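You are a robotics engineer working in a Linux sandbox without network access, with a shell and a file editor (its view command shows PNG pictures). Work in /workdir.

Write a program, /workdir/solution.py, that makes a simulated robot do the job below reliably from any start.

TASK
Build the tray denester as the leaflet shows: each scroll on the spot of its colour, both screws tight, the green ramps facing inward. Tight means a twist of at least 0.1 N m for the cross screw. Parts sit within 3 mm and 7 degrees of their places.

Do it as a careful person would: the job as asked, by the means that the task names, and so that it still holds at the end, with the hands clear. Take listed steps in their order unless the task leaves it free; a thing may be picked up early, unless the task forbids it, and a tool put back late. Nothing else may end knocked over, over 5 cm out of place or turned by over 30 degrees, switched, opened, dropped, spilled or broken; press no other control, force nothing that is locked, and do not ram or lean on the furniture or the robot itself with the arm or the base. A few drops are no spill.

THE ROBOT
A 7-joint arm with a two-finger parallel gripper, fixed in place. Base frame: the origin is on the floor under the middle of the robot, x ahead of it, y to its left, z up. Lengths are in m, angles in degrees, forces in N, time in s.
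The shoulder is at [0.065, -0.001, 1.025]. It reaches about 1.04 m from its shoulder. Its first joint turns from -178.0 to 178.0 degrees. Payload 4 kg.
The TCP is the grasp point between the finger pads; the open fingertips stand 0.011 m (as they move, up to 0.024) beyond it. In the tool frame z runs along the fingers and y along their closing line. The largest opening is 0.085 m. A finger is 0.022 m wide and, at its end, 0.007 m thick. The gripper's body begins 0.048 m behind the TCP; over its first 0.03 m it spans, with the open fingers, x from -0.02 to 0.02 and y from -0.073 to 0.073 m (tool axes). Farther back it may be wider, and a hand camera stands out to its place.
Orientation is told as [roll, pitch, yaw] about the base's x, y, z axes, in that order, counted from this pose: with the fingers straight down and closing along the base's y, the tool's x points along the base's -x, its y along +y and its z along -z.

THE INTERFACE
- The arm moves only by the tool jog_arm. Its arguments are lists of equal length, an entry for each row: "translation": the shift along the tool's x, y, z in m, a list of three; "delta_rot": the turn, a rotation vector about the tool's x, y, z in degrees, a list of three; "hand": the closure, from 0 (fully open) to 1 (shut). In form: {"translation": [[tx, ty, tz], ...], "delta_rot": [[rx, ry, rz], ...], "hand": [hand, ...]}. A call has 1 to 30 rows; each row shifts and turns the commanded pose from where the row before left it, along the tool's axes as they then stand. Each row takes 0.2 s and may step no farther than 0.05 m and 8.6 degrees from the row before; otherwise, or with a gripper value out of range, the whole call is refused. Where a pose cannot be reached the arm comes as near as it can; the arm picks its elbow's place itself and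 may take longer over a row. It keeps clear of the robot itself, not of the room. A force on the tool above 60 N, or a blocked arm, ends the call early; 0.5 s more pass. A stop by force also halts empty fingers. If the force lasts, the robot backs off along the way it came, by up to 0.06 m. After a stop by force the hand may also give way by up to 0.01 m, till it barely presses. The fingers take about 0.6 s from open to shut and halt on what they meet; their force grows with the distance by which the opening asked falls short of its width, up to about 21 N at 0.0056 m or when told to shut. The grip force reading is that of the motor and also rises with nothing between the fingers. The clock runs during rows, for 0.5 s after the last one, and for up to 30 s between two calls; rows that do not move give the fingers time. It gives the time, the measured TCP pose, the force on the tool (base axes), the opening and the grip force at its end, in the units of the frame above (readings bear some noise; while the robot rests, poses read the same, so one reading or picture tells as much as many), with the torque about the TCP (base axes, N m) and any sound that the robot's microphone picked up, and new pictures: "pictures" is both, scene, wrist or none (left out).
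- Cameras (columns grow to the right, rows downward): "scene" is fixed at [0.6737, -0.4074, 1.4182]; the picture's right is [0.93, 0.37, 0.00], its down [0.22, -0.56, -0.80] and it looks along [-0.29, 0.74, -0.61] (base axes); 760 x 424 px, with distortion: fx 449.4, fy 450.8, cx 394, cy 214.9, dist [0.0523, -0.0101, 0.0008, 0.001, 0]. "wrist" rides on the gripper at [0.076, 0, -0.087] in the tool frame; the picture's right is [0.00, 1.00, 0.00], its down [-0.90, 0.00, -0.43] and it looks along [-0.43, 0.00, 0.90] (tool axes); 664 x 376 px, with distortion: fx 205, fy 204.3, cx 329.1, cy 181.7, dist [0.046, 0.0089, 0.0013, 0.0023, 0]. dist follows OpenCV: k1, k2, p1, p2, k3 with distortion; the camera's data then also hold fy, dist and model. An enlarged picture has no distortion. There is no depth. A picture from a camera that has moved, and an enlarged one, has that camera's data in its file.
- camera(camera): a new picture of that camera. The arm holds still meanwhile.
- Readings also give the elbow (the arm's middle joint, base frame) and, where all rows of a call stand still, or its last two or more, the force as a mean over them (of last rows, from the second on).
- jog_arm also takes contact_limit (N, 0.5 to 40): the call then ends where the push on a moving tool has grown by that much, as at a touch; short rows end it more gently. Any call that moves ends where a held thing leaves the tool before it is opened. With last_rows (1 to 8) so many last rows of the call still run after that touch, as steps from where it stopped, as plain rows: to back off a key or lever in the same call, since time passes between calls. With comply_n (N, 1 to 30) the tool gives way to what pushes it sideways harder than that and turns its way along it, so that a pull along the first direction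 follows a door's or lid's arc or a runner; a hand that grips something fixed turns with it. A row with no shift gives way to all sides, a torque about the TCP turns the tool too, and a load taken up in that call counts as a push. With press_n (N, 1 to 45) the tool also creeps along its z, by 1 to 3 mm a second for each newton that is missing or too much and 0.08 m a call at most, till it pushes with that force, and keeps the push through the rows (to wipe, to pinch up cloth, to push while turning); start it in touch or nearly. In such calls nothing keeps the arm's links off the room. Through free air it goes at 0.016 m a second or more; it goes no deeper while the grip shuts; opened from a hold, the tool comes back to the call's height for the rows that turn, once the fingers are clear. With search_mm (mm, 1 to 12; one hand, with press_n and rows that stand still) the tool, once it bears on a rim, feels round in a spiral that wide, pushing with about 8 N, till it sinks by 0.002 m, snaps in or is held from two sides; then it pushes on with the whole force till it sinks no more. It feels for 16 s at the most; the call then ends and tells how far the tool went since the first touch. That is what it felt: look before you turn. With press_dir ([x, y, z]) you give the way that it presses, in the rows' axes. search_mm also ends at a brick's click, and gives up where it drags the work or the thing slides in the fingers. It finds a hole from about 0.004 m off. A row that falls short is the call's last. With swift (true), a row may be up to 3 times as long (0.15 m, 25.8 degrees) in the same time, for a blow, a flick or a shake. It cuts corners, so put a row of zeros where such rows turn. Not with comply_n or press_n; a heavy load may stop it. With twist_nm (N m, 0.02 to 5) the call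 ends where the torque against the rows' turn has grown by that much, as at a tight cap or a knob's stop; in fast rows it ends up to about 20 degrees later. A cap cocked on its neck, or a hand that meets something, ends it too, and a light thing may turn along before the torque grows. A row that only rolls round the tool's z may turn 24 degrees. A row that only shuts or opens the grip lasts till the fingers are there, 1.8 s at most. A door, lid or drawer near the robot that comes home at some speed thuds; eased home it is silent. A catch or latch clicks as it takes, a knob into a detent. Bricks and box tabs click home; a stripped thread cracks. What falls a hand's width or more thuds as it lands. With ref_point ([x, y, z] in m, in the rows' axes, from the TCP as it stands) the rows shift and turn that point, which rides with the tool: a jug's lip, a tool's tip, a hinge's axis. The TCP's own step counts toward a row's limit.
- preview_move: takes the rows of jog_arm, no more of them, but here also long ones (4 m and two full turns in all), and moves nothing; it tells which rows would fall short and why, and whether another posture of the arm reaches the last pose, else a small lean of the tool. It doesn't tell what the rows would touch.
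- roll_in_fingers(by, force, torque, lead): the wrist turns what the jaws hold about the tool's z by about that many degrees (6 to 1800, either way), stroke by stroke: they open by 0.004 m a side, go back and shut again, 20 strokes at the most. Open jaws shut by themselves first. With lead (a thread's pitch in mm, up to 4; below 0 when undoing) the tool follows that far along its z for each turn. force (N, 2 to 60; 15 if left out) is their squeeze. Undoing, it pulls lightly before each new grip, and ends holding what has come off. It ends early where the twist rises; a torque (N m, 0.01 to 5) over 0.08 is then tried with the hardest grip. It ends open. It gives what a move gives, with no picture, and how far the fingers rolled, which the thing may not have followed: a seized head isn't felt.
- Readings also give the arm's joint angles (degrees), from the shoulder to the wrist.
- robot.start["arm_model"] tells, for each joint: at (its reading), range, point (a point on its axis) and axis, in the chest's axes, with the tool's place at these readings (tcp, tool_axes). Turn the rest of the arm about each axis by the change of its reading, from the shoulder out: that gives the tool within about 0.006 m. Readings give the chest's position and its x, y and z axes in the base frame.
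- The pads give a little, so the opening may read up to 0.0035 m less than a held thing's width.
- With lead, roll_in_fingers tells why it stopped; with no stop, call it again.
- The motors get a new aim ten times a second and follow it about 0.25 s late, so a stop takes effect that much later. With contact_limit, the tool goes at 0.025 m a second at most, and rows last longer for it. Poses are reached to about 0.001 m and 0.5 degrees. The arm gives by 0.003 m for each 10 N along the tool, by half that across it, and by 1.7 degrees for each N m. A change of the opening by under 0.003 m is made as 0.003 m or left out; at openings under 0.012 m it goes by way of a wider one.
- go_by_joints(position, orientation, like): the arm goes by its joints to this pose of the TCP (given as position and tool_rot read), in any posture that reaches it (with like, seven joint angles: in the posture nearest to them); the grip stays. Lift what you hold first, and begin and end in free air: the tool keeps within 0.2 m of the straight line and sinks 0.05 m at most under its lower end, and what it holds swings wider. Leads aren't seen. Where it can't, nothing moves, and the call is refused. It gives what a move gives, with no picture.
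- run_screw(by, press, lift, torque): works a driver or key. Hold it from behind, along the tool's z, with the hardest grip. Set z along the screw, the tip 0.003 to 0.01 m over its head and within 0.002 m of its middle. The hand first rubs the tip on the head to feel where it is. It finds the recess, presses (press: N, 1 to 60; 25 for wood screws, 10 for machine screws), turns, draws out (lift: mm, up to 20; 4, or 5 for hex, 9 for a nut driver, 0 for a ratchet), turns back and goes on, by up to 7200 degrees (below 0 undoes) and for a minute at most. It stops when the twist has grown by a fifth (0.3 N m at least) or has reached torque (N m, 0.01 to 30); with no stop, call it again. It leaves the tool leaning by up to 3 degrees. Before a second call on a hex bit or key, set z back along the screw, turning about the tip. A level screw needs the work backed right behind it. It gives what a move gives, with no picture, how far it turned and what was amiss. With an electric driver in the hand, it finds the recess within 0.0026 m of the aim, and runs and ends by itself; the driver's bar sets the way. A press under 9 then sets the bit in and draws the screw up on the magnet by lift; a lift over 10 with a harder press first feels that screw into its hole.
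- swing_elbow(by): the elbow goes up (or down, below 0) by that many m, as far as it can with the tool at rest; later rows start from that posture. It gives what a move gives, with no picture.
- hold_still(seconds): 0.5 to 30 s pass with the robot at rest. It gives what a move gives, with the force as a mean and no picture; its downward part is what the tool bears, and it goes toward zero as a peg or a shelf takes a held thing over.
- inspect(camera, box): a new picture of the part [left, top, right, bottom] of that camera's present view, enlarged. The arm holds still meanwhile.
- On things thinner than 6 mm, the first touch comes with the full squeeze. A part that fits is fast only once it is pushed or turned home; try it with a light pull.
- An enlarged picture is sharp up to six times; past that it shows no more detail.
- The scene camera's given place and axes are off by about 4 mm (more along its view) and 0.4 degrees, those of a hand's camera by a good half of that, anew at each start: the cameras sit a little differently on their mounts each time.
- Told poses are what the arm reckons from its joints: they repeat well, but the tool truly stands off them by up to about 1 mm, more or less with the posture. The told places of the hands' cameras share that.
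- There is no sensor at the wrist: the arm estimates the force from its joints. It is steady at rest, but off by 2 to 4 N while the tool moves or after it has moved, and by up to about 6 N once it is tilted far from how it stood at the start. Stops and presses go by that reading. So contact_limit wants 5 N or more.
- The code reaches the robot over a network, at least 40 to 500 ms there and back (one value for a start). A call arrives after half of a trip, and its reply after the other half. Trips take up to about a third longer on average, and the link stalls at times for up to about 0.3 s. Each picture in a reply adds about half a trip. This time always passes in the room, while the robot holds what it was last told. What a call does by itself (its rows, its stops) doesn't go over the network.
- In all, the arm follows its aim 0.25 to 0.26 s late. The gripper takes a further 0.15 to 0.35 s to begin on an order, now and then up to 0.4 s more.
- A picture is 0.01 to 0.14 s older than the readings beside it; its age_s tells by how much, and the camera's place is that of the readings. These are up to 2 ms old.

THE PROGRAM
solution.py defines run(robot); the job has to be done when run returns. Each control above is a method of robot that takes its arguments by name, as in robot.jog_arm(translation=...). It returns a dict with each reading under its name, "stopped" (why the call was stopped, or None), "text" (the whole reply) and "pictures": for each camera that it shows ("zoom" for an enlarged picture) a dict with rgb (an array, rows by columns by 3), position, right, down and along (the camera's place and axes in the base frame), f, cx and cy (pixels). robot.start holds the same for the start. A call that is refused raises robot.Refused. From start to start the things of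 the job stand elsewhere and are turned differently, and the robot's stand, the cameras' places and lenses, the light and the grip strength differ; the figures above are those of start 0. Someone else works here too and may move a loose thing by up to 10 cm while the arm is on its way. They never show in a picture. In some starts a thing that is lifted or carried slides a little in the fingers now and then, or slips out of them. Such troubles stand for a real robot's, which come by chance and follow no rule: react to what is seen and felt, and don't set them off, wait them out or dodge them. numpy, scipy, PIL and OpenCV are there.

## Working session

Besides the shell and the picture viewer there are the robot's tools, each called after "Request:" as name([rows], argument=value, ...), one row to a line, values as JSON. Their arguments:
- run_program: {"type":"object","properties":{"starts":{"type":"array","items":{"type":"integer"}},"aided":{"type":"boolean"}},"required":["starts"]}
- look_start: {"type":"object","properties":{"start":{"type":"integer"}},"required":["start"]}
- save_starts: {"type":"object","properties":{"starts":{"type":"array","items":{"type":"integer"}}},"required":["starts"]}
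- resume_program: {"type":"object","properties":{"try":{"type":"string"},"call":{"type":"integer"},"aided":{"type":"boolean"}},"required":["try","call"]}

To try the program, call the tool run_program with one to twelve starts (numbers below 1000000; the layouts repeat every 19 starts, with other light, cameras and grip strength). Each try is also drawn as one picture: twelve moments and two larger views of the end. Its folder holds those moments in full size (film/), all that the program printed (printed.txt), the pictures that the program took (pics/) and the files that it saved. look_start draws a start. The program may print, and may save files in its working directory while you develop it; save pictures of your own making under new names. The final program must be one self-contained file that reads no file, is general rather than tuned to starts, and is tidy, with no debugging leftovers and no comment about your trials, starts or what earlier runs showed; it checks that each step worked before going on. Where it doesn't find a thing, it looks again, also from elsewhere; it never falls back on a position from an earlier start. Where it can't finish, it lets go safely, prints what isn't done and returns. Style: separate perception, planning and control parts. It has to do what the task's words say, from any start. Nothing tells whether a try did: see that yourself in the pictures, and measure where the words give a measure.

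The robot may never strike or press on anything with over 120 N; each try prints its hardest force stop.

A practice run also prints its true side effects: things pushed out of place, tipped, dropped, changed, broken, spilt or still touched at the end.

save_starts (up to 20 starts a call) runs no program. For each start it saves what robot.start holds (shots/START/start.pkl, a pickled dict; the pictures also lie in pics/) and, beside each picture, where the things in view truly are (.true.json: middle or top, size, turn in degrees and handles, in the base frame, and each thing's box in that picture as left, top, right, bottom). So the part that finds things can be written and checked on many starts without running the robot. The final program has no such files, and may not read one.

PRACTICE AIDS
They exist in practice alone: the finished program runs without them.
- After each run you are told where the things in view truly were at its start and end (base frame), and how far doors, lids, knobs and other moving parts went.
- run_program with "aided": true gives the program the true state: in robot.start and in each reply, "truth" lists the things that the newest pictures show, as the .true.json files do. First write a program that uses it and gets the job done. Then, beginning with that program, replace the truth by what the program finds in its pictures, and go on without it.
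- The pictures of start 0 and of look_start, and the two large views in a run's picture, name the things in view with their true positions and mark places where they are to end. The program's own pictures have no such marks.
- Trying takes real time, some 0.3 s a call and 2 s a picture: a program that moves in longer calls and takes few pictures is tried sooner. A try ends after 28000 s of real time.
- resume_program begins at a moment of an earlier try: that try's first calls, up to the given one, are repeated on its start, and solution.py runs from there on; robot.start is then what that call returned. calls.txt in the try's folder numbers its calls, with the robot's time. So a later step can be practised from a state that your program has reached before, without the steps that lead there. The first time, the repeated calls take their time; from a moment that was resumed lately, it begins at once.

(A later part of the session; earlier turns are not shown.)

Request:
run_program(starts=[40,41,42,43,44,45,46,47,48,49,50,51], aided=true)

```text
start 40: the program ran to its end; ended at 1658 s after 608 calls; force stops 0; side effects: none; picture: runs/031_start40/film.png
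truly, at the start (base frame, m): blue scroll middle [0.027, 0.59, 0.784], turned -44.0 degrees; blue scroll middle [0.169, 0.452, 0.784], turned -44.0 degrees; yellow scroll middle [0.074, 0.544, 0.784], turned -44.0 degrees; yellow scroll middle [0.121, 0.498, 0.784], turned -44.0 degrees; guide rod middle [0.075, 0.64, 0.813], turned -44.0 degrees; guide rod middle [0.123, 0.594, 0.813], turned -44.0 degrees; guide rod middle [0.17, 0.548, 0.813], turned -44.0 degrees; guide rod middle [0.217, 0.502, 0.813], turned -44.0 degrees; bearing bar middle [0.496, 0.123, 0.772], turned -44.0 degrees; end guide middle [0.612, 0.108, 0.795], turned -44.0 degrees; bearing bar middle [0.594, 0.027, 0.772], turned -44.0 degrees; end guide middle [0.662, 0.059, 0.795], turned -44.0 degrees; top frame middle [0.317, 0.626, 0.757], turned -50.0 degrees; cross screw middle [0.523, 0.195, 0.771], turned -44.0 degrees; cross screw middle [0.562, 0.157, 0.771], turned -44.0 degrees; parts board middle [0.122, 0.546, 0.75], turned -44.0 degrees
truly, at the end (base frame, m): blue scroll middle [0.383, 0.383, 0.794], turned -45.0 degrees; blue scroll middle [0.53, 0.417, 0.794], turned -43.0 degrees; yellow scroll middle [0.439, 0.326, 0.794], turned -45.0 degrees; yellow scroll middle [0.473, 0.474, 0.795], turned -45.0 degrees; guide rod middle [0.361, 0.418, 0.841], turned -45.0 degrees; guide rod middle [0.474, 0.305, 0.841], turned -146.0 degrees; guide rod middle [0.438, 0.494, 0.841], turned -45.0 degrees; guide rod middle [0.551, 0.381, 0.841], turned -45.0 degrees; bearing bar middle [0.501, 0.446, 0.81], turned 133.0 degrees; end guide middle [0.4, 0.456, 0.805], turned 135.0 degrees; bearing bar middle [0.411, 0.355, 0.81], turned -46.0 degrees; end guide middle [0.513, 0.343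, 0.805], turned -45.0 degrees; top frame middle [0.456, 0.4, 0.899], turned -45.0 degrees; cross screw middle [0.501, 0.445, 0.809], turned 134.0 degrees; cross screw middle [0.411, 0.354, 0.809], turned 149.0 degrees; leaflet middle [0.629, 0.639, 0.873], turned -53.0 degrees
The blue scroll: it has slipped from the fingers.
The guide rod: it has slipped from the fingers.
real 2097 s, robot 1658 s, placed 15, pictures 118

start 41: the program ran to its end; ended at 987 s after 451 calls; force stops 0; side effects: none; picture: runs/031_start41/film.png
truly, at the start (base frame, m): blue scroll middle [0.047, 0.47, 0.784], turned -53.0 degrees; blue scroll middle [0.166, 0.312, 0.784], turned -53.0 degrees; yellow scroll middle [0.086, 0.417, 0.784], turned -53.0 degrees; yellow scroll middle [0.126, 0.365, 0.784], turned -53.0 degrees; guide rod middle [0.102, 0.512, 0.813], turned -53.0 degrees; guide rod middle [0.142, 0.46, 0.813], turned -53.0 degrees; guide rod middle [0.182, 0.407, 0.813], turned -53.0 degrees; guide rod middle [0.222, 0.354, 0.813], turned -53.0 degrees; bearing bar middle [0.486, 0.045, 0.772], turned -56.0 degrees; end guide middle [0.596, 0.006, 0.795], turned -56.0 degrees; bearing bar middle [0.563, -0.07, 0.772], turned -56.0 degrees; end guide middle [0.635, -0.052, 0.795], turned -56.0 degrees; top frame middle [0.265, 0.581, 0.757], turned -17.0 degrees; cross screw middle [0.527, 0.11, 0.771], turned -56.0 degrees; cross screw middle [0.557, 0.064, 0.771], turned -56.0 degrees; leaflet middle [0.63, 0.367, 0.873], turned -44.0 degrees
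truly, at the end (base frame, m): blue scroll middle [0.347, 0.277, 0.794], turned -46.0 degrees; blue scroll middle [0.494, 0.31, 0.794], turned -45.0 degrees; yellow scroll middle [0.403, 0.22, 0.794], turned -45.0 degrees; yellow scroll middle [0.438, 0.367, 0.794], turned -45.0 degrees; guide rod middle [0.326, 0.312, 0.841], turned -45.0 degrees; guide rod middle [0.439, 0.199, 0.841], turned -45.0 degrees; guide rod middle [0.402, 0.388, 0.841], turned -45.0 degrees; guide rod middle [0.515, 0.275, 0.841], turned -45.0 degrees; bearing bar middle [0.466, 0.338, 0.81], turned -46.0 degrees; end guide middle [0.365, 0.35, 0.805], turned 135.0 degrees; bearing bar middle [0.375, 0.248, 0.81], turned -46.0 degrees; end guide middle [0.478, 0.237, 0.805], turned -45.0 degrees; top frame middle [0.421, 0.293, 0.899], turned -45.0 degrees; cross screw middle [0.466, 0.339, 0.809], turned 100.0 degrees; cross screw middle [0.375, 0.248, 0.809], turned 146.0 degrees; leaflet middle [0.63, 0.367, 0.873], turned -44.0 degrees
real 1215 s, robot 987 s, placed 15, pictures 86

start 42: the program ran to its end; ended at 467 s after 153 calls; force stops 0; side effects: denester scroll on the floor; picture: runs/031_start42/film.png
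truly, at the start (base frame, m): blue scroll middle [0.039, 0.559, 0.784], turned -45.0 degrees; blue scroll middle [0.178, 0.418, 0.784], turned -45.0 degrees; yellow scroll middle [0.086, 0.512, 0.784], turned -45.0 degrees; yellow scroll middle [0.132, 0.465, 0.784], turned -45.0 degrees; guide rod middle [0.089, 0.608, 0.813], turned -45.0 degrees; guide rod middle [0.135, 0.561, 0.813], turned -45.0 degrees; guide rod middle [0.182, 0.514, 0.813], turned -45.0 degrees; guide rod middle [0.228, 0.467, 0.813], turned -45.0 degrees; bearing bar middle [0.492, 0.113, 0.772], turned -57.0 degrees; end guide middle [0.602, 0.073, 0.795], turned -57.0 degrees; bearing bar middle [0.568, -0.003, 0.772], turned -57.0 degrees; end guide middle [0.641, 0.014, 0.795], turned -57.0 degrees; top frame middle [0.286, 0.59, 0.757], turned -44.0 degrees; cross screw middle [0.534, 0.177, 0.771], turned -57.0 degrees; cross screw middle [0.564, 0.131, 0.771], turned -57.0 degrees; parts board middle [0.559, 0.074, 0.758], turned -57.0 degrees
truly, at the end (base frame, m): blue scroll middle [0.494, 0.381, 0.794], turned -45.0 degrees; yellow scroll middle [0.404, 0.291, 0.794], turned -45.0 degrees; yellow scroll middle [0.438, 0.438, 0.794], turned -45.0 degrees; guide rod middle [0.089, 0.608, 0.813], turned -45.0 degrees; guide rod middle [0.135, 0.561, 0.813], turned -45.0 degrees; guide rod middle [0.182, 0.514, 0.813], turned -45.0 degrees; guide rod middle [0.228, 0.467, 0.813], turned -45.0 degrees; bearing bar middle [0.492, 0.113, 0.772], turned -57.0 degrees; end guide middle [0.602, 0.073, 0.795], turned -57.0 degrees; bearing bar middle [0.568, -0.003, 0.772], turned -57.0 degrees; end guide middle [0.641, 0.014, 0.795], turned -57.0 degrees; top frame middle [0.286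, 0.59, 0.757], turned -44.0 degrees; cross screw middle [0.534, 0.177, 0.771], turned -57.0 degrees; cross screw middle [0.564, 0.131, 0.771], turned -57.0 degrees; parts board middle [0.559, 0.074, 0.758], turned -57.0 degrees; cross screwdriver middle [0.684, 0.263, 0.755], turned 126.0 degrees
The blue scroll: it has slipped from the fingers.
Not finished: the blue scroll wasn't found. Not in place: blue scroll, bearing bar, bearing bar, cross screw, cross screw, end guide, end guide, guide rod, guide rod, guide rod, guide rod, top frame. Screws not tight: 2.
real 890 s, robot 467 s, placed 3, pictures 50

start 43: the program ran to its end; ended at 410 s after 105 calls; force stops 0; side effects: denester scroll on the floor; picture: runs/031_start43/film.png
truly, at the start (base frame, m): blue scroll middle [0.071, 0.495, 0.784], turned -47.0 degrees; blue scroll middle [0.207, 0.35, 0.784], turned -47.0 degrees; yellow scroll middle [0.116, 0.446, 0.784], turned -47.0 degrees; yellow scroll middle [0.161, 0.398, 0.784], turned -47.0 degrees; guide rod middle [0.122, 0.543, 0.813], turned -47.0 degrees; guide rod middle [0.167, 0.495, 0.813], turned -47.0 degrees; guide rod middle [0.212, 0.446, 0.813], turned -47.0 degrees; guide rod middle [0.257, 0.398, 0.813], turned -47.0 degrees; bearing bar middle [0.565, 0.024, 0.772], turned -52.0 degrees; end guide middle [0.678, -0.007, 0.795], turned -52.0 degrees; bearing bar middle [0.65, -0.084, 0.772], turned -52.0 degrees; end guide middle [0.721, -0.062, 0.795], turned -52.0 degrees; top frame middle [0.352, 0.501, 0.757], turned -41.0 degrees; cross screw middle [0.601, 0.092, 0.771], turned -52.0 degrees; cross screw middle [0.635, 0.049, 0.771], turned -52.0 degrees; parts board middle [0.635, -0.008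, 0.758], turned -52.0 degrees
truly, at the end (base frame, m): blue scroll middle [0.071, 0.495, 0.784], turned -47.0 degrees; blue scroll middle [-0.006, 0.336, 0.018], turned 158.0 degrees; yellow scroll middle [0.116, 0.446, 0.784], turned -47.0 degrees; guide rod middle [0.212, 0.446, 0.813], turned -47.0 degrees; guide rod middle [0.257, 0.398, 0.813], turned -47.0 degrees; bearing bar middle [0.565, 0.024, 0.772], turned -52.0 degrees; end guide middle [0.678, -0.007, 0.795], turned -52.0 degrees; bearing bar middle [0.65, -0.084, 0.772], turned -52.0 degrees; end guide middle [0.721, -0.062, 0.795], turned -52.0 degrees; top frame middle [0.352, 0.501, 0.757], turned -41.0 degrees; cross screw middle [0.601, 0.092, 0.771], turned -52.0 degrees; cross screw middle [0.635, 0.049, 0.771], turned -52.0 degrees; parts board middle [0.635, -0.008, 0.758], turned -52.0 degrees; parts board middle [0.164, 0.446, 0.75], turned -47.0 degrees; hoop rest middle [0.352, 0.501, 0.746], turned -41.0 degrees; cross screwdriver middle [0.719, 0.156, 0.755], turned 129.0 degrees
The blue scroll: it has slipped from the fingers.
Not finished: the blue scroll wasn't found. Not in place: blue scroll, yellow scroll, yellow scroll, blue scroll, bearing bar, bearing bar, cross screw, cross screw, end guide, end guide, guide rod, guide rod, guide rod, guide rod, top frame. Screws not tight: 2.
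real 905 s, robot 409 s, placed 0, pictures 41

start 44: the program ran to its end; ended at 7423 s after 1745 calls; force stops 1, the hardest at 69 N; side effects: none; picture: runs/031_start44/film.png
truly, at the start (base frame, m): blue scroll middle [0.022, 0.592, 0.784], turned -44.0 degrees; blue scroll middle [0.165, 0.455, 0.784], turned -44.0 degrees; yellow scroll middle [0.07, 0.547, 0.784], turned -44.0 degrees; yellow scroll middle [0.118, 0.501, 0.784], turned -44.0 degrees; guide rod middle [0.071, 0.643, 0.813], turned -44.0 degrees; guide rod middle [0.119, 0.597, 0.813], turned -44.0 degrees; guide rod middle [0.166, 0.551, 0.813], turned -44.0 degrees; guide rod middle [0.214, 0.506, 0.813], turned -44.0 degrees; bearing bar middle [0.48, 0.193, 0.772], turned -50.0 degrees; end guide middle [0.594, 0.166, 0.795], turned -50.0 degrees; bearing bar middle [0.569, 0.087, 0.772], turned -50.0 degrees; end guide middle [0.64, 0.113, 0.795], turned -50.0 degrees; top frame middle [0.237, 0.701, 0.757], turned -17.0 degrees; cross screw middle [0.514, 0.262, 0.771], turned -50.0 degrees; cross screw middle [0.549, 0.22, 0.771], turned -50.0 degrees; parts board middle [0.118, 0.549, 0.75], turned -44.0 degrees
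truly, at the end (base frame, m): blue scroll middle [0.347, 0.418, 0.794], turned -44.0 degrees; blue scroll middle [0.494, 0.452, 0.794], turned -45.0 degrees; yellow scroll middle [0.403, 0.361, 0.794], turned -45.0 degrees; yellow scroll middle [0.438, 0.509, 0.794], turned -45.0 degrees; guide rod middle [0.402, 0.53, 0.84], turned -133.0 degrees; guide rod middle [0.516, 0.417, 0.84], turned -45.0 degrees; bearing bar middle [0.466, 0.48, 0.81], turned 134.0 degrees; end guide middle [0.364, 0.491, 0.805], turned 135.0 degrees; bearing bar middle [0.375, 0.389, 0.81], turned 134.0 degrees; end guide middle [0.477, 0.378, 0.805], turned -45.0 degrees; cross screw middle [0.375, 0.39, 0.809], turned 99.0 degrees; parts board middle [0.595, 0.106, 0.758], turned -60.0 degrees
The blue scroll: it isn't where it was.
The driver: it has slipped from the fingers.
The end guide: the arm doesn't get there.
The end guide: it doesn't go in.
The guide rod: a move was cut short: stopped in row 1: the arm was blocked; the commanded pose is now the measured one.
The guide rod: a move was cut short: stopped in row 1: the force on the tool passed its limit at 69 N (the readings are from after the stop); the commanded pose is now the measured one.
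The guide rod: it doesn't go in.
The guide rod: it can't go back to its holder as it is held.
The guide rod: it isn't where it was.
The guide rod: the fingers can't get at it.
The guide rod: the fingers didn't close on it.
The guide rod: the fingers can't get at it.
The guide rod: the fingers can't get at it.
The guide rod: the fingers can't get at it.
The guide rod: the fingers can't get at it.
The guide rod: the fingers can't get at it.
The guide rod: the fingers can't get at it.
The guide rod: the fingers can't get at it.
Not finished: the guide rod gave too much trouble. Not in place: guide rod, guide rod, top frame. Screws not tight: 0.
real 8521 s, robot 7423 s, placed 12, pictures 561

start 45: the program ran to its end; ended at 1100 s after 465 calls; force stops 0; side effects: none; picture: runs/031_start45/film.png
truly, at the start (base frame, m): blue scroll middle [0.086, 0.487, 0.784], turned -44.0 degrees; blue scroll middle [0.23, 0.351, 0.784], turned -44.0 degrees; yellow scroll middle [0.134, 0.442, 0.784], turned -44.0 degrees; yellow scroll middle [0.182, 0.396, 0.784], turned -44.0 degrees; guide rod middle [0.135, 0.538, 0.813], turned -44.0 degrees; guide rod middle [0.182, 0.493, 0.813], turned -44.0 degrees; guide rod middle [0.23, 0.447, 0.813], turned -44.0 degrees; guide rod middle [0.278, 0.402, 0.813], turned -44.0 degrees; bearing bar middle [0.561, 0.049, 0.772], turned -50.0 degrees; end guide middle [0.675, 0.023, 0.795], turned -50.0 degrees; bearing bar middle [0.65, -0.056, 0.772], turned -50.0 degrees; end guide middle [0.721, -0.031, 0.795], turned -50.0 degrees; top frame middle [0.299, 0.615, 0.757], turned -27.0 degrees; cross screw middle [0.63, 0.076, 0.771], turned -50.0 degrees; parts board middle [0.182, 0.445, 0.75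], turned -44.0 degrees; hoop rest middle [0.299, 0.615, 0.746], turned -27.0 degrees
truly, at the end (base frame, m): blue scroll middle [0.383, 0.312, 0.794], turned -45.0 degrees; blue scroll middle [0.529, 0.346, 0.794], turned -44.0 degrees; yellow scroll middle [0.439, 0.256, 0.794], turned -45.0 degrees; yellow scroll middle [0.473, 0.402, 0.794], turned -45.0 degrees; guide rod middle [0.361, 0.347, 0.841], turned -40.0 degrees; guide rod middle [0.474, 0.234, 0.84], turned -45.0 degrees; guide rod middle [0.438, 0.424, 0.841], turned -45.0 degrees; guide rod middle [0.551, 0.31, 0.841], turned -45.0 degrees; bearing bar middle [0.501, 0.374, 0.81], turned -46.0 degrees; end guide middle [0.4, 0.386, 0.805], turned 135.0 degrees; bearing bar middle [0.411, 0.284, 0.81], turned -46.0 degrees; end guide middle [0.513, 0.272, 0.805], turned -45.0 degrees; top frame middle [0.456, 0.329, 0.899], turned 135.0 degrees; cross screw middle [0.411, 0.284, 0.809], turned 143.0 degrees; leaflet middle [0.706, 0.504, 0.873], turned -30.0 degrees; cross screwdriver middle [0.668, 0.188, 0.755], turned 117.0 degrees
real 1320 s, robot 1100 s, placed 15, pictures 87

start 46: the program ran to its end; ended at 1017 s after 464 calls; force stops 0; side effects: none; picture: runs/031_start46/film.png
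truly, at the start (base frame, m): blue scroll middle [0.177, 0.508, 0.784], turned -40.0 degrees; blue scroll middle [0.329, 0.382, 0.784], turned -40.0 degrees; yellow scroll middle [0.228, 0.466, 0.784], turned -40.0 degrees; yellow scroll middle [0.279, 0.424, 0.784], turned -40.0 degrees; guide rod middle [0.221, 0.562, 0.813], turned -40.0 degrees; guide rod middle [0.272, 0.52, 0.813], turned -40.0 degrees; guide rod middle [0.323, 0.478, 0.813], turned -40.0 degrees; guide rod middle [0.374, 0.436, 0.813], turned -40.0 degrees; bearing bar middle [0.632, 0.069, 0.772], turned -39.0 degrees; end guide middle [0.749, 0.064, 0.795], turned -39.0 degrees; bearing bar middle [0.739, -0.018, 0.772], turned -39.0 degrees; end guide middle [0.804, 0.02, 0.795], turned -39.0 degrees; top frame middle [0.377, 0.627, 0.757], turned -35.0 degrees; parts board middle [0.708, 0.053, 0.758], turned -39.0 degrees
truly, at the end (base frame, m): blue scroll middle [0.488, 0.347, 0.794], turned -45.0 degrees; blue scroll middle [0.636, 0.381, 0.794], turned -45.0 degrees; yellow scroll middle [0.544, 0.291, 0.794], turned -45.0 degrees; yellow scroll middle [0.58, 0.438, 0.794], turned -44.0 degrees; guide rod middle [0.467, 0.383, 0.841], turned -45.0 degrees; guide rod middle [0.58, 0.269, 0.841], turned -39.0 degrees; guide rod middle [0.544, 0.459, 0.841], turned -45.0 degrees; guide rod middle [0.657, 0.346, 0.841], turned -45.0 degrees; bearing bar middle [0.608, 0.409, 0.81], turned -45.0 degrees; end guide middle [0.506, 0.421, 0.805], turned 135.0 degrees; bearing bar middle [0.516, 0.319, 0.81], turned -45.0 degrees; end guide middle [0.619, 0.307, 0.805], turned -45.0 degrees; top frame middle [0.562, 0.364, 0.899], turned 135.0 degrees; cross screw middle [0.517,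 0.319, 0.809], turned 150.0 degrees; leaflet middle [0.771, 0.56, 0.873], turned -53.0 degrees; parts board middle [0.275, 0.472, 0.75], turned -40.0 degrees
real 1309 s, robot 1017 s, placed 15, pictures 87

start 47: the program ran to its end; ended at 1864 s after 619 calls; force stops 0; side effects: none; picture: runs/031_start47/film.png
truly, at the start (base frame, m): blue scroll middle [0.089, 0.509, 0.784], turned -53.0 degrees; blue scroll middle [0.207, 0.35, 0.784], turned -53.0 degrees; yellow scroll middle [0.128, 0.456, 0.784], turned -53.0 degrees; yellow scroll middle [0.168, 0.403, 0.784], turned -53.0 degrees; guide rod middle [0.145, 0.551, 0.813], turned -53.0 degrees; guide rod middle [0.184, 0.498, 0.813], turned -53.0 degrees; guide rod middle [0.224, 0.445, 0.813], turned -53.0 degrees; guide rod middle [0.263, 0.392, 0.813], turned -53.0 degrees; bearing bar middle [0.523, 0.028, 0.772], turned -43.0 degrees; end guide middle [0.64, 0.015, 0.795], turned -43.0 degrees; bearing bar middle [0.624, -0.066, 0.772], turned -43.0 degrees; end guide middle [0.691, -0.033, 0.795], turned -43.0 degrees; top frame middle [0.347, 0.642, 0.757], turned -76.0 degrees; cross screw middle [0.549, 0.101, 0.771], turned -43.0 degrees; cross screw middle [0.589, 0.063, 0.771], turned -43.0 degrees; parts board middle [0.176, 0.451, 0.75], turned -53.0 degrees
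truly, at the end (base frame, m): blue scroll middle [0.383, 0.312, 0.794], turned -45.0 degrees; blue scroll middle [0.53, 0.346, 0.794], turned -45.0 degrees; yellow scroll middle [0.439, 0.255, 0.794], turned -45.0 degrees; yellow scroll middle [0.473, 0.402, 0.794], turned -47.0 degrees; guide rod middle [0.361, 0.347, 0.84], turned -45.0 degrees; guide rod middle [0.474, 0.234, 0.84], turned -39.0 degrees; guide rod middle [0.438, 0.424, 0.841], turned -45.0 degrees; guide rod middle [0.551, 0.31, 0.84], turned -45.0 degrees; bearing bar middle [0.501, 0.374, 0.81], turned -46.0 degrees; end guide middle [0.4, 0.386, 0.805], turned 135.0 degrees; bearing bar middle [0.411, 0.284, 0.81], turned -46.0 degrees; end guide middle [0.513, 0.272, 0.805], turned -45.0 degrees; top frame middle [0.39, 0.522, 0.806], turned -142.0 degrees; cross screw middle [0.501, 0.374, 0.809], turned 152.0 degrees; cross screw middle [0.411, 0.284, 0.809], turned 148.0 degrees; parts board middle [0.176, 0.451, 0.75], turned -53.0 degrees
The yellow scroll: the arm doesn't get there.
The top frame: it has slipped from the fingers.
Not finished: the top frame wasn't found. Not in place: top frame. Screws not tight: 0.
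real 2527 s, robot 1864 s, placed 14, pictures 135

start 48: the program ran to its end; ended at 3337 s after 1022 calls; force stops 0; side effects: none; picture: runs/031_start48/film.png
truly, at the start (base frame, m): blue scroll middle [0.026, 0.517, 0.784], turned -44.0 degrees; blue scroll middle [0.169, 0.38, 0.784], turned -44.0 degrees; yellow scroll middle [0.074, 0.471, 0.784], turned -44.0 degrees; yellow scroll middle [0.121, 0.425, 0.784], turned -44.0 degrees; guide rod middle [0.074, 0.567, 0.813], turned -44.0 degrees; guide rod middle [0.122, 0.521, 0.813], turned -44.0 degrees; guide rod middle [0.17, 0.476, 0.813], turned -44.0 degrees; guide rod middle [0.217, 0.43, 0.813], turned -44.0 degrees; bearing bar middle [0.56, 0.041, 0.772], turned -52.0 degrees; end guide middle [0.673, 0.01, 0.795], turned -52.0 degrees; bearing bar middle [0.645, -0.068, 0.772], turned -52.0 degrees; end guide middle [0.716, -0.046, 0.795], turned -52.0 degrees; top frame middle [0.283, 0.596, 0.757], turned -68.0 degrees
truly, at the end (base frame, m): blue scroll middle [0.382, 0.312, 0.794], turned -45.0 degrees; blue scroll middle [0.529, 0.346, 0.794], turned -45.0 degrees; yellow scroll middle [0.439, 0.256, 0.794], turned -46.0 degrees; yellow scroll middle [0.473, 0.403, 0.794], turned -45.0 degrees; guide rod middle [0.074, 0.567, 0.813], turned -44.0 degrees; guide rod middle [0.122, 0.521, 0.813], turned -44.0 degrees; guide rod middle [0.17, 0.476, 0.813], turned -44.0 degrees; guide rod middle [0.217, 0.43, 0.813], turned -44.0 degrees; bearing bar middle [0.502, 0.374, 0.81], turned -45.0 degrees; end guide middle [0.692, -0.013, 0.782], turned 128.0 degrees; bearing bar middle [0.41, 0.284, 0.81], turned -45.0 degrees; end guide middle [0.716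, -0.046, 0.795], turned -52.0 degrees; top frame middle [0.283, 0.596, 0.757], turned -68.0 degrees; parts board middle [0.63, 0.008, 0.758], turned -52.0 degrees
The driver: it has slipped from the fingers.
The driver: the robot refused a move: row 1 steps farther than a row can; nothing moved.
The driver: it has slipped from the fingers.
The driver: it has slipped from the fingers.
The driver: the fingers can't get at it.
The driver: the fingers didn't close on it.
The driver isn't back in its place.
The end guide: the arm doesn't get there.
The end guide: it isn't where it was.
The end guide: the arm doesn't get there.
The end guide: it isn't where it was.
The end guide: the arm doesn't get there.
Not finished: the end guide gave too much trouble. Not in place: end guide, end guide, guide rod, guide rod, guide rod, guide rod, top frame. Screws not tight: 0.
real 3866 s, robot 3337 s, placed 8, pictures 246

start 49: the program ran to its end; ended at 1567 s after 583 calls; force stops 0; side effects: none; picture: runs/031_start49/film.png
truly, at the start (base frame, m): blue scroll middle [0.133, 0.593, 0.784], turned -52.0 degrees; blue scroll middle [0.255, 0.436, 0.784], turned -52.0 degrees; yellow scroll middle [0.174, 0.541, 0.784], turned -52.0 degrees; yellow scroll middle [0.214, 0.488, 0.784], turned -52.0 degrees; guide rod middle [0.188, 0.636, 0.813], turned -52.0 degrees; guide rod middle [0.229, 0.583, 0.813], turned -52.0 degrees; guide rod middle [0.269, 0.531, 0.813], turned -52.0 degrees; guide rod middle [0.31, 0.479, 0.813], turned -52.0 degrees; bearing bar middle [0.611, 0.135, 0.772], turned -49.0 degrees; end guide middle [0.726, 0.111, 0.795], turned -49.0 degrees; bearing bar middle [0.703, 0.031, 0.772], turned -49.0 degrees; end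 guide middle [0.772, 0.058, 0.795], turned -49.0 degrees; top frame middle [0.484, 0.714, 0.757], turned -14.0 degrees; cross screw middle [0.643, 0.204, 0.771], turned -49.0 degrees; cross screw middle [0.68, 0.163, 0.771], turned -49.0 degrees; parts board middle [0.222, 0.536, 0.75], turned -52.0 degrees
truly, at the end (base frame, m): blue scroll middle [0.453, 0.383, 0.794], turned -45.0 degrees; blue scroll middle [0.6, 0.416, 0.794], turned -43.0 degrees; yellow scroll middle [0.51, 0.326, 0.794], turned -45.0 degrees; yellow scroll middle [0.544, 0.473, 0.794], turned -45.0 degrees; guide rod middle [0.432, 0.418, 0.841], turned -45.0 degrees; guide rod middle [0.545, 0.305, 0.84], turned -45.0 degrees; guide rod middle [0.508, 0.494, 0.841], turned -45.0 degrees; guide rod middle [0.622, 0.381, 0.841], turned -45.0 degrees; bearing bar middle [0.572, 0.445, 0.81], turned -46.0 degrees; end guide middle [0.471, 0.456, 0.805], turned 135.0 degrees; bearing bar middle [0.482, 0.354, 0.81], turned -46.0 degrees; end guide middle [0.583, 0.343, 0.805], turned -45.0 degrees; top frame middle [0.527, 0.4, 0.899], turned -45.0 degrees; cross screw middle [0.482, 0.354, 0.809], turned 136.0 degrees; leaflet middle [0.78, 0.481, 0.873], turned -66.0 degrees; parts board middle [0.222, 0.536, 0.75], turned -52.0 degrees
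The blue scroll: it has slipped from the fingers.
The cross screw: it has slipped from the fingers.
real 1924 s, robot 1566 s, placed 15, pictures 113

start 50: the program ran to its end; ended at 1688 s after 649 calls; force stops 0; side effects: none; picture: runs/031_start50/film.png
truly, at the start (base frame, m): blue scroll middle [0.035, 0.621, 0.784], turned -45.0 degrees; blue scroll middle [0.174, 0.48, 0.784], turned -45.0 degrees; yellow scroll middle [0.081, 0.574, 0.784], turned -45.0 degrees; yellow scroll middle [0.128, 0.527, 0.784], turned -45.0 degrees; guide rod middle [0.085, 0.67, 0.813], turned -45.0 degrees; guide rod middle [0.131, 0.623, 0.813], turned -45.0 degrees; guide rod middle [0.177, 0.576, 0.813], turned -45.0 degrees; guide rod middle [0.224, 0.529, 0.813], turned -45.0 degrees; bearing bar middle [0.526, 0.15, 0.772], turned -42.0 degrees; end guide middle [0.643, 0.14, 0.795], turned -42.0 degrees; bearing bar middle [0.63, 0.059, 0.772], turned -42.0 degrees; end guide middle [0.696, 0.094, 0.795], turned -42.0 degrees; top frame middle [0.317, 0.706, 0.757], turned -46.0 degrees; parts board middle [0.129, 0.575, 0.75], turned -45.0 degrees
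truly, at the end (base frame, m): blue scroll middle [0.348, 0.418, 0.794], turned -45.0 degrees; blue scroll middle [0.494, 0.452, 0.794], turned -45.0 degrees; yellow scroll middle [0.404, 0.361, 0.794], turned -44.0 degrees; yellow scroll middle [0.438, 0.508, 0.794], turned -46.0 degrees; guide rod middle [0.326, 0.453, 0.841], turned -45.0 degrees; guide rod middle [0.439, 0.34, 0.841], turned -45.0 degrees; guide rod middle [0.402, 0.53, 0.841], turned -45.0 degrees; guide rod middle [0.515, 0.416, 0.841], turned -45.0 degrees; bearing bar middle [0.466, 0.48, 0.81], turned 134.0 degrees; end guide middle [0.364, 0.492, 0.805], turned 135.0 degrees; bearing bar middle [0.376, 0.39, 0.81], turned 133.0 degrees; end guide middle [0.478, 0.379, 0.805], turned -45.0 degrees; top frame middle [0.421, 0.435, 0.899], turned -45.0 degrees; cross screw middle [0.466, 0.48, 0.809], turned 172.0 degrees; cross screw middle [0.375, 0.39, 0.809], turned 140.0 degrees; leaflet middle [0.694, 0.541, 0.873], turned -42.0 degrees
The cross screw: it has slipped from the fingers.
The end guide: it has slipped from the fingers.
The end guide: it has slipped from the fingers.
real 1958 s, robot 1688 s, placed 15, pictures 131

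start 51: the program ran to its end; ended at 1014 s after 482 calls; force stops 0; side effects: none; picture: runs/031_start51/film.png
truly, at the start (base frame, m): blue scroll middle [0.113, 0.544, 0.784], turned -44.0 degrees; blue scroll middle [0.255, 0.406, 0.784], turned -44.0 degrees; yellow scroll middle [0.16, 0.498, 0.784], turned -44.0 degrees; yellow scroll middle [0.208, 0.452, 0.784], turned -44.0 degrees; guide rod middle [0.162, 0.594, 0.813], turned -44.0 degrees; guide rod middle [0.209, 0.548, 0.813], turned -44.0 degrees; guide rod middle [0.256, 0.502, 0.813], turned -44.0 degrees; guide rod middle [0.304, 0.456, 0.813], turned -44.0 degrees; bearing bar middle [0.544, 0.095, 0.772], turned -50.0 degrees; end guide middle [0.658, 0.068, 0.795], turned -50.0 degrees; bearing bar middle [0.632, -0.011, 0.772], turned -50.0 degrees; end guide middle [0.703, 0.014, 0.795], turned -50.0 degrees; top frame middle [0.375, 0.627, 0.757], turned -44.0 degrees; cross screw middle [0.577, 0.163, 0.771], turned -50.0 degrees; cross screw middle [0.613, 0.121, 0.771], turned -50.0 degrees; parts board middle [0.208, 0.5, 0.75], turned -44.0 degrees
truly, at the end (base frame, m): blue scroll middle [0.418, 0.347, 0.794], turned -45.0 degrees; blue scroll middle [0.565, 0.381, 0.794], turned -45.0 degrees; yellow scroll middle [0.474, 0.291, 0.794], turned -45.0 degrees; yellow scroll middle [0.508, 0.438, 0.794], turned -45.0 degrees; guide rod middle [0.397, 0.383, 0.841], turned -45.0 degrees; guide rod middle [0.51, 0.269, 0.841], turned -45.0 degrees; guide rod middle [0.473, 0.459, 0.841], turned -45.0 degrees; guide rod middle [0.586, 0.346, 0.841], turned -45.0 degrees; bearing bar middle [0.536, 0.41, 0.81], turned -45.0 degrees; end guide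 middle [0.435, 0.421, 0.805], turned 135.0 degrees; bearing bar middle [0.447, 0.319, 0.81], turned -45.0 degrees; end guide middle [0.548, 0.307, 0.805], turned -45.0 degrees; top frame middle [0.491, 0.364, 0.899], turned 135.0 degrees; cross screw middle [0.446, 0.319, 0.809], turned 125.0 degrees; cross screwdriver middle [0.698, 0.182, 0.755], turned 131.0 degrees; hoop rest middle [0.375, 0.627, 0.746], turned -44.0 degrees
real 1282 s, robot 1014 s, placed 15, pictures 90
```

```bash
cd /workdir; for s in 40 42 43 49; do echo "#### $s"; grep -n -B7 -A3 "scroll: it has slipped" runs/031_start$s/log.txt | cut -c1-230; tail -1 runs/031_start$s/log.txt; done
```

```text
#### 40
26-   fit look_at BLUE pic 12 sup 0.93 d [0.7, -0.0, -0.1, -0.0, 0.0, -0.0] at [169.0, 452.4, 759.9]
27-31 t62  go<move [168.7, 451.9, 828.2] [-0.1, 0.0, -9.1] w48.4 F [0.6, -0.4, 1.3] j [0, 100, 0, 43, 94]   
28-32 t65  feel<grasp [168.6, 452.3, 792.1] [-0.1, 0.0, -9.1] w48.4 F [-1.3, 0.2, 2.0] j [0, 101, 0, 38, 93]   
29-33 t67  open_to<close_on [168.6, 452.4, 792.0] [-0.1, 0.0, -9.1] w35.2 F [-1.5, 0.3, 2.2] j [0, 101, 0, 38, 93]   
30-34 t69  go<move [169.0, 452.9, 810.4] [0.0, 0.0, -9.1] w35.2 F [-1.7, 0.3, -0.4] j [0, 100, 0, 41, 94]   
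31-35 t74  go<travel [312.5, 341.4, 813.9] [0.0, 0.1, -9.6] w35.2 F [-0.4, -0.8, 0.4] j [-2, 108, 1, 37, 115]   
32-36 t74  go<travel [316.3, 341.6, 815.1] [0.1, 0.0, -9.6] w0.0 F [-0.6, 0.8, 0.7] j [-2, 108, 1, 37, 115] STOP stopped in row 1: the held thing left the tool; the commanded pose is now the measured one  
33:>> The blue scroll: it has slipped from the fingers.
34-   Tz -0.08
35-38 t78  go<move [316.3, 341.5, 855.6] [0.1, 0.0, -9.5] w0.0 F [0.7, -0.9, 0.7] j [-2, 106, 2, 44, 115]   
36-39 t80  open_to<search [316.2, 341.3, 855.1] [0.0, 0.0, -9.5] w85.2 F [0.8, -0.8, 0.6] j [-2, 106, 2, 44, 115]   
base [456.28, 399.743, 770.001, 0.0, -0.001, -44.958] mount [78.382, -0.953, -91.691, -20.093, -19.877, 88.321]
#### 42
90-   fit look_at BLUE pic 24 sup 0.94 d [0.7, -0.3, -0.1, -0.0, 0.0, -0.0] at [39.6, 558.2, 759.6]
91-87 t154  go<move [39.4, 558.5, 828.5] [0.2, -0.1, -10.7] w48.3 F [0.5, 0.8, 1.1] j [-29, 78, 26, 58, 58]   
92-88 t157  feel<grasp [39.0, 558.4, 792.1] [0.2, -0.1, -10.7] w48.3 F [-1.0, -0.3, -0.1] j [-28, 80, 27, 54, 57]   
93-89 t159  open_to<close_on [39.8, 558.3, 792.3] [0.2, -0.1, -10.6] w35.4 F [-0.6, -0.1, 0.4] j [-28, 80, 27, 54, 57]   
94-90 t160  go<move [40.0, 558.1, 810.9] [0.2, -0.1, -10.7] w35.4 F [-0.2, 0.8, -1.1] j [-28, 79, 27, 56, 57]   
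95-91 t164  go<travel [177.8, 406.7, 833.0] [0.2, 0.0, -10.2] w35.4 F [-0.6, 1.1, -0.7] j [-31, 107, 26, 43, 71]   
96-92 t168  go<travel [347.1, 347.1, 829.9] [0.1, 0.2, -10.1] w24.1 F [0.5, -1.2, 2.9] j [-33, 102, 28, 47, 94]   
97:>> The blue scroll: it has slipped from the fingers.
98-   Tz -0.05
99-94 t170  feel<recover [346.9, 346.7, 829.9] [-0.1, 0.3, -10.1] w23.5 F [-1.0, -1.5, 1.5] j [-33, 102, 28, 47, 94] STOP stopped in row 2: the force on the tool changed by as much as was asked; the commanded pose now lies on the 
100-95 t172  open_to<recover [347.5, 347.8, 829.7] [0.5, 0.0, -10.0] w36.4 F [-0.8, 0.3, -0.8] j [-33, 102, 28, 46, 94]   
base [420.759, 364.056, 769.7, 0.0, -0.001, -45.033] mount [77.158, -0.137, -85.664, -19.806, -19.795, 88.464]
#### 43
26-30 t52  go<travel [207.1, 350.5, 862.2] [0.2, -0.1, 168.4] w48.5 F [0.6, -0.1, 1.1] j [15, 114, -9, 42, -68]   
27-   fit look_at BLUE pic 12 sup 0.94 d [0.2, -1.1, -0.0, -0.0, -0.0, 0.0] at [205.9, 350.3, 759.8]
28-32 t54  go<move [206.0, 349.8, 828.2] [0.2, -0.1, 168.4] w48.5 F [-0.8, -0.7, 1.0] j [14, 117, -11, 36, -67]   
29-33 t56  feel<grasp [206.2, 350.3, 792.8] [0.2, -0.1, 168.4] w48.5 F [0.3, 0.1, 1.7] j [12, 118, -13, 29, -65]   
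30-34 t58  open_to<close_on [206.2, 350.3, 792.9] [0.2, -0.1, 168.4] w35.2 F [0.2, -0.1, 1.6] j [12, 118, -13, 29, -65]   
31-35 t60  go<move [205.3, 350.3, 810.8] [0.1, -0.1, 168.4] w35.2 F [-0.7, 0.5, -1.1] j [13, 117, -12, 32, -66]   
32-36 t63  go<travel [292.9, 286.7, 815.4] [0.1, -0.3, 169.0] w0.0 F [-0.3, -0.5, 0.3] j [13, 119, -12, 32, -48] STOP stopped in row 12: the held thing left the tool; the commanded pose is now the measured one  
33:>> The blue scroll: it has slipped from the fingers.
34-   Tz 0.01
35-38 t66  go<move [292.9, 286.5, 855.9] [0.0, -0.1, 169.0] w0.0 F [-0.4, 0.3, -0.3] j [15, 117, -10, 39, -51]   
36-39 t67  open_to<search [293.0, 286.4, 855.8] [0.1, -0.1, 169.0] w85.2 F [-0.3, 0.2, -0.3] j [15, 117, -10, 39, -51]   
base [491.579, 293.51, 769.8, 0.0, -0.0, -45.022] mount [75.053, -0.745, -87.096, -20.211, -19.887, 88.502]
#### 49
25-29 t60  go<travel [253.4, 437.2, 862.6] [0.0, 0.1, -17.2] w48.4 F [-0.6, -0.4, -1.9] j [3, 95, -2, 50, 99]   
26-   fit look_at BLUE pic 12 sup 0.93 d [1.6, 0.2, -0.1, -0.0, 0.0, -0.0] at [254.5, 436.0, 759.9]
27-31 t62  go<move [253.9, 435.9, 828.1] [-0.1, 0.1, -17.2] w48.4 F [-1.2, -0.9, -1.6] j [2, 97, -2, 45, 99]   
28-32 t65  feel<grasp [254.0, 436.0, 792.3] [0.0, 0.1, -17.2] w48.4 F [-1.1, -0.3, -1.0] j [1, 99, -2, 40, 98]   
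29-33 t67  open_to<close_on [254.0, 435.9, 792.5] [0.0, 0.1, -17.2] w35.2 F [-1.2, -0.6, -1.1] j [1, 99, -2, 40, 98]   
30-34 t69  go<move [254.3, 435.7, 810.0] [-0.1, 0.1, -17.2] w35.2 F [-0.3, -0.8, -1.7] j [1, 98, -1, 42, 98]   
31-35 t73  go<travel [364.6, 338.3, 814.5] [-0.1, 0.1, -13.0] w0.0 F [-0.2, -0.2, -1.4] j [0, 102, 0, 40, 119] STOP stopped in row 16: the held thing left the tool; the commanded pose is now the measured one  
32:>> The blue scroll: it has slipped from the fingers.
33-   Tz 0.06
34-37 t77  go<move [364.5, 338.8, 854.8] [-0.1, 0.1, -13.0] w0.0 F [-0.4, -0.4, -2.4] j [0, 100, 0, 47, 119]   
35-38 t79  open_to<search [364.6, 338.9, 854.6] [-0.1, 0.1, -13.0] w85.2 F [-0.5, -0.4, -2.4] j [0, 100, 0, 47, 119]   
base [525.995, 399.84, 769.999, -0.0, 0.001, -45.101] mount [76.016, -0.162, -87.431, -19.711, -19.792, 88.372]
```

View /workdir/runs/031_start43/film.png

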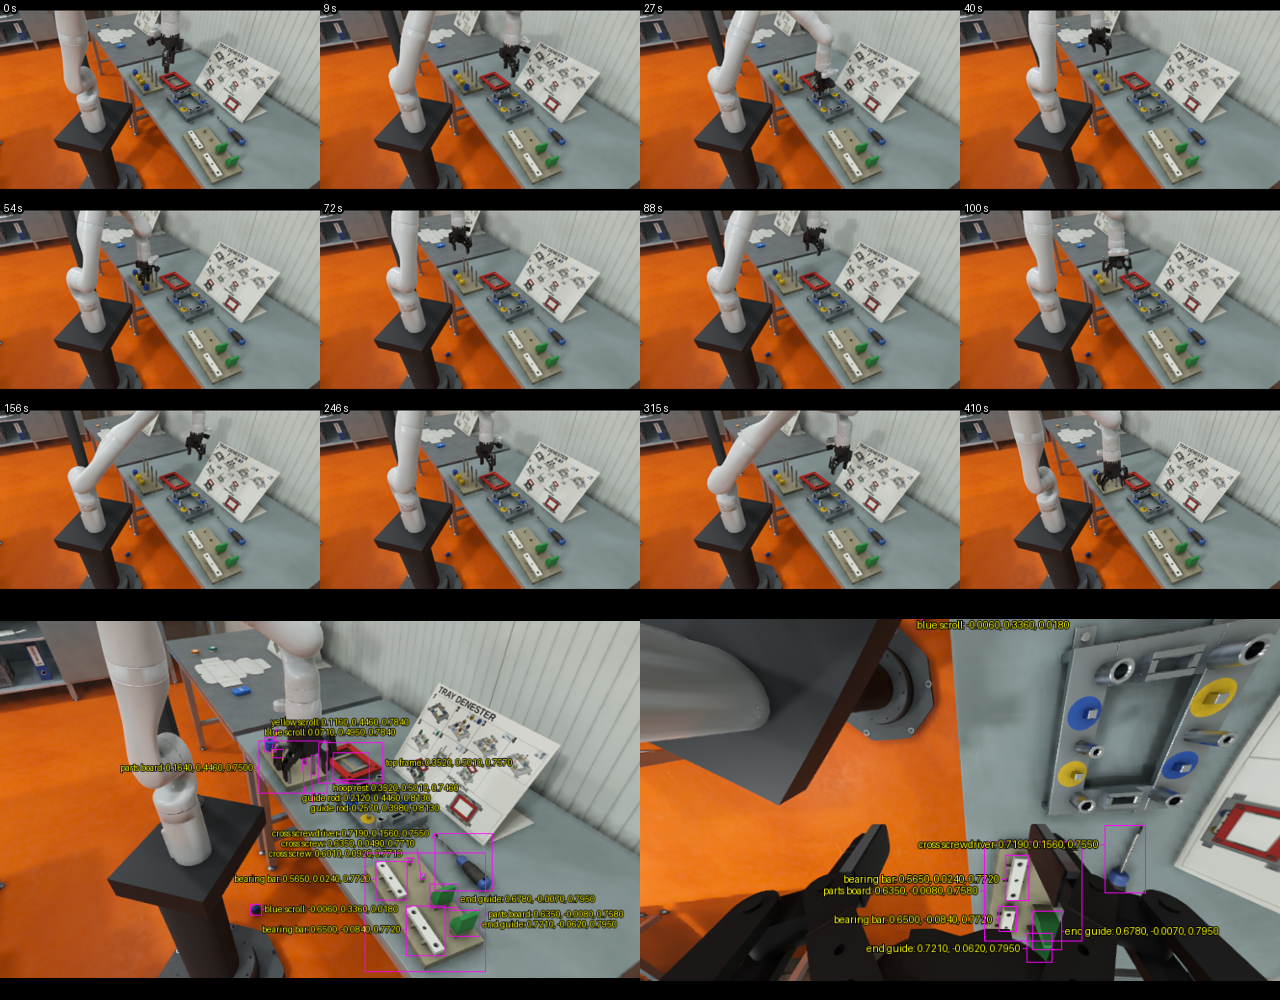

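```bash
cd /workdir; for s in 47 44 48; do echo "#### $s"; grep -n -B6 -A2 "doesn't get there" runs/031_start$s/log.txt | cut -c1-200 | head -40; done; grep -c go_by_joints runs/031_start*/log.txt
```

```text
#### 47
53-   fit look_at_held None pic 17 sup 0.19 d [0.3, 0.4, 0.3, 0.0, -0.0, 0.0] at [474.1, 402.7, 796.9]
54-   fit look_at_held None pic 17 sup 0.26 d [-0.9, -0.2, 4.4, -0.3, -3.5, -0.0] at [476.4, 401.9, 792.8]
55-   fit seat_offset BASE pic 17 sup 0.27 d [-0.6, 0.5, 0.0, -0.0, 0.0, 0.0] at [455.7, 329.8, 770.0]
56-56 t113  go<move [476.1, 401.9, 824.5] [0.3, -0.2, -10.5] w35.3 F [3.1, -1.3, 9.4] j [-2, 74, 2, 56, 124]   
57-57 t114  go<move [476.3, 402.1, 824.4] [0.1, 0.1, -10.5] w35.3 F [4.7, -3.9, 18.6] j [-2, 74, 2, 57, 124]   
58-58 t115  go<move [476.1, 402.2, 824.2] [0.2, -0.4, -10.1] w35.3 F [6.4, -4.8, 27.4] j [-2, 74, 2, 56, 124]   
59:>> The yellow scroll: the arm doesn't get there.
60-   Tz -0.04
61-60 t119  go<move [466.9, 403.0, 845.4] [-0.5, 0.8, -9.5] w35.3 F [-1.2, -0.3, 0.8] j [-2, 73, 1, 60, 125]   
#### 44
524-   fit look_at_held WHOLE_GUIDE pic 102 sup 0.29 d [0.6, 0.1, -0.0, 0.0, 0.0, -0.4] at [478.6, 379.2, 799.9]
525-   fit look_at_held WHOLE_GUIDE pic 102 sup 0.50 d [3.2, -0.1, -3.4, -0.1, 2.1, 0.0] at [476.2, 381.3, 804.5]
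526-   fit seat_offset BASE pic 102 sup 0.91 d [0.0, 0.1, 0.0, -0.0, 0.0, 0.0] at [421.5, 434.5, 770.1]
527-496 t1359  go<move [491.6, 365.0, 856.8] [0.1, 20.3, -44.9] w40.0 F [-1.7, -1.8, 7.1] j [-25, 71, 0, 64, 100]   
528-497 t1360  go<move [492.0, 364.9, 856.7] [0.1, 20.1, -45.1] w40.0 F [-5.5, -3.4, 16.9] j [-25, 71, 0, 64, 100]   
529-498 t1360  go<move [495.8, 361.3, 855.2] [0.5, 19.6, -44.9] w40.0 F [-3.1, -5.0, 24.0] j [-25, 72, 0, 63, 100]   
530:>> The end guide: the arm doesn't get there.
531-   Tz 0.07
532-500 t1364  go<move [494.7, 359.9, 880.2] [0.0, 19.0, -45.2] w40.0 F [-0.9, -2.8, -2.8] j [-25, 70, 0, 66, 99]   
#### 48
819-   fit look_at_held WHOLE_GUIDE pic 212 sup 0.16 d [0.1, -0.2, 0.0, -0.0, -0.0, -0.0] at [400.9, 383.3, 803.0]
820-   fit look_at_held WHOLE_GUIDE pic 212 sup 0.62 d [-2.2, 0.6, -14.1, 0.0, -4.8, -0.0] at [405.5, 379.8, 817.8]
821-   fit seat_offset BASE pic 212 sup 0.50 d [0.6, 0.5, 0.0, 0.0, 0.0, 0.0] at [457.0, 328.9, 769.9]
822-868 t2908  go<move [395.1, 394.2, 841.5] [1.3, 5.2, -44.8] w40.0 F [1.8, -1.2, 19.2] j [-18, 89, 9, 49, 79]   
823-869 t2909  go<move [395.0, 394.7, 841.5] [1.2, 4.8, -45.1] w40.0 F [-0.7, 1.4, 31.5] j [-18, 89, 9, 49, 79]   
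824-870 t2910  go<move [395.0, 394.5, 841.2] [1.3, 4.8, -44.7] w40.5 F [-0.8, 5.0, 42.8] j [-18, 89, 9, 49, 79]   
825:>> The end guide: the arm doesn't get there.
826-   Tz 0.07
827-872 t2913  go<move [392.0, 384.8, 853.5] [-2.6, 4.7, -45.5] w40.5 F [2.4, 1.5, -0.4] j [-19, 86, 9, 56, 79]   
--
895-   fit look_at_held WHOLE_GUIDE pic 228 sup 0.18 d [-0.7, -0.5, 0.2, -0.0, -0.0, 0.1] at [400.0, 383.9, 801.6]
896-   fit look_at_held WHOLE_GUIDE pic 228 sup 0.49 d [0.3, -0.1, -10.8, 0.2, -8.7, -0.3] at [404.2, 380.2, 813.9]
897-   fit seat_offset BASE pic 228 sup 0.46 d [0.7, 0.5, 0.0, 0.0, 0.0, 0.0] at [457.0, 328.9, 769.9]
898-936 t3110  go<move [396.9, 390.4, 845.0] [1.2, 8.6, -44.8] w40.0 F [-1.2, -2.7, 17.1] j [-17, 89, 3, 49, 86]   
899-937 t3111  go<move [396.7, 391.5, 842.1] [0.9, 9.2, -45.1] w40.0 F [-0.5, 0.0, 26.8] j [-17, 89, 3, 49, 86]   
900-938 t3112  go<move [396.3, 391.6, 841.9] [1.2, 9.0, -45.1] w40.0 F [-2.5, 1.8, 34.5] j [-17, 89, 3, 48, 86]   
901:>> The end guide: the arm doesn't get there.
902-   Tz 0.02
903-940 t3115  go<move [396.1, 384.7, 861.6] [-1.1, 8.7, -45.5] w40.0 F [0.5, 0.3, -1.3] j [-18, 87, 3, 54, 85]   
--
974-   fit look_at_held WHOLE_GUIDE pic 244 sup 0.10 d [-0.8, -0.2, -0.1, 0.0, -0.0, -0.1] at [400.8, 385.5, 801.9]
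975-   fit look_at_held WHOLE_GUIDE pic 244 sup 0.57 d [1.4, 0.4, -12.2, 0.2, -9.2, -0.2] at [404.5, 382.5, 815.5]
976-   fit seat_offset BASE pic 244 sup 0.51 d [0.5, 0.6, 0.0, 0.0, 0.0, 0.0] at [456.9, 329.0, 769.9]
977-1007 t3313  go<move [397.8, 390.3, 843.9] [0.9, 9.2, -44.8] w40.0 F [-0.7, 0.4, 15.6] j [-8, 89, -4, 49, 93]   
978-1008 t3314  go<move [397.8, 391.4, 841.9] [0.8, 9.5, -45.2] w40.0 F [-1.9, -0.2, 27.7] j [-8, 89, -5, 49, 93]   
979-1009 t3314  go<move [397.3, 391.3, 841.7] [1.2, 9.3, -44.8] w40.0 F [-1.9, 1.8, 35.8] j [-8, 90, -4, 49, 93]   
980:>> The end guide: the arm doesn't get there.
981-   Tz 0.06
982-1011 t3317  go<move [397.7, 384.0, 859.4] [-1.5, 8.8, -45.6] w40.0 F [1.3, 2.4, 0.5] j [-8, 87, -4, 55, 92]   
runs/031_start40/log.txt:0
runs/031_start41/log.txt:0
runs/031_start42/log.txt:0
runs/031_start43/log.txt:0
runs/031_start44/log.txt:0
runs/031_start45/log.txt:0
runs/031_start46/log.txt:0
runs/031_start47/log.txt:0
runs/031_start48/log.txt:0
runs/031_start49/log.txt:0
runs/031_start50/log.txt:1
runs/031_start51/log.txt:0
```

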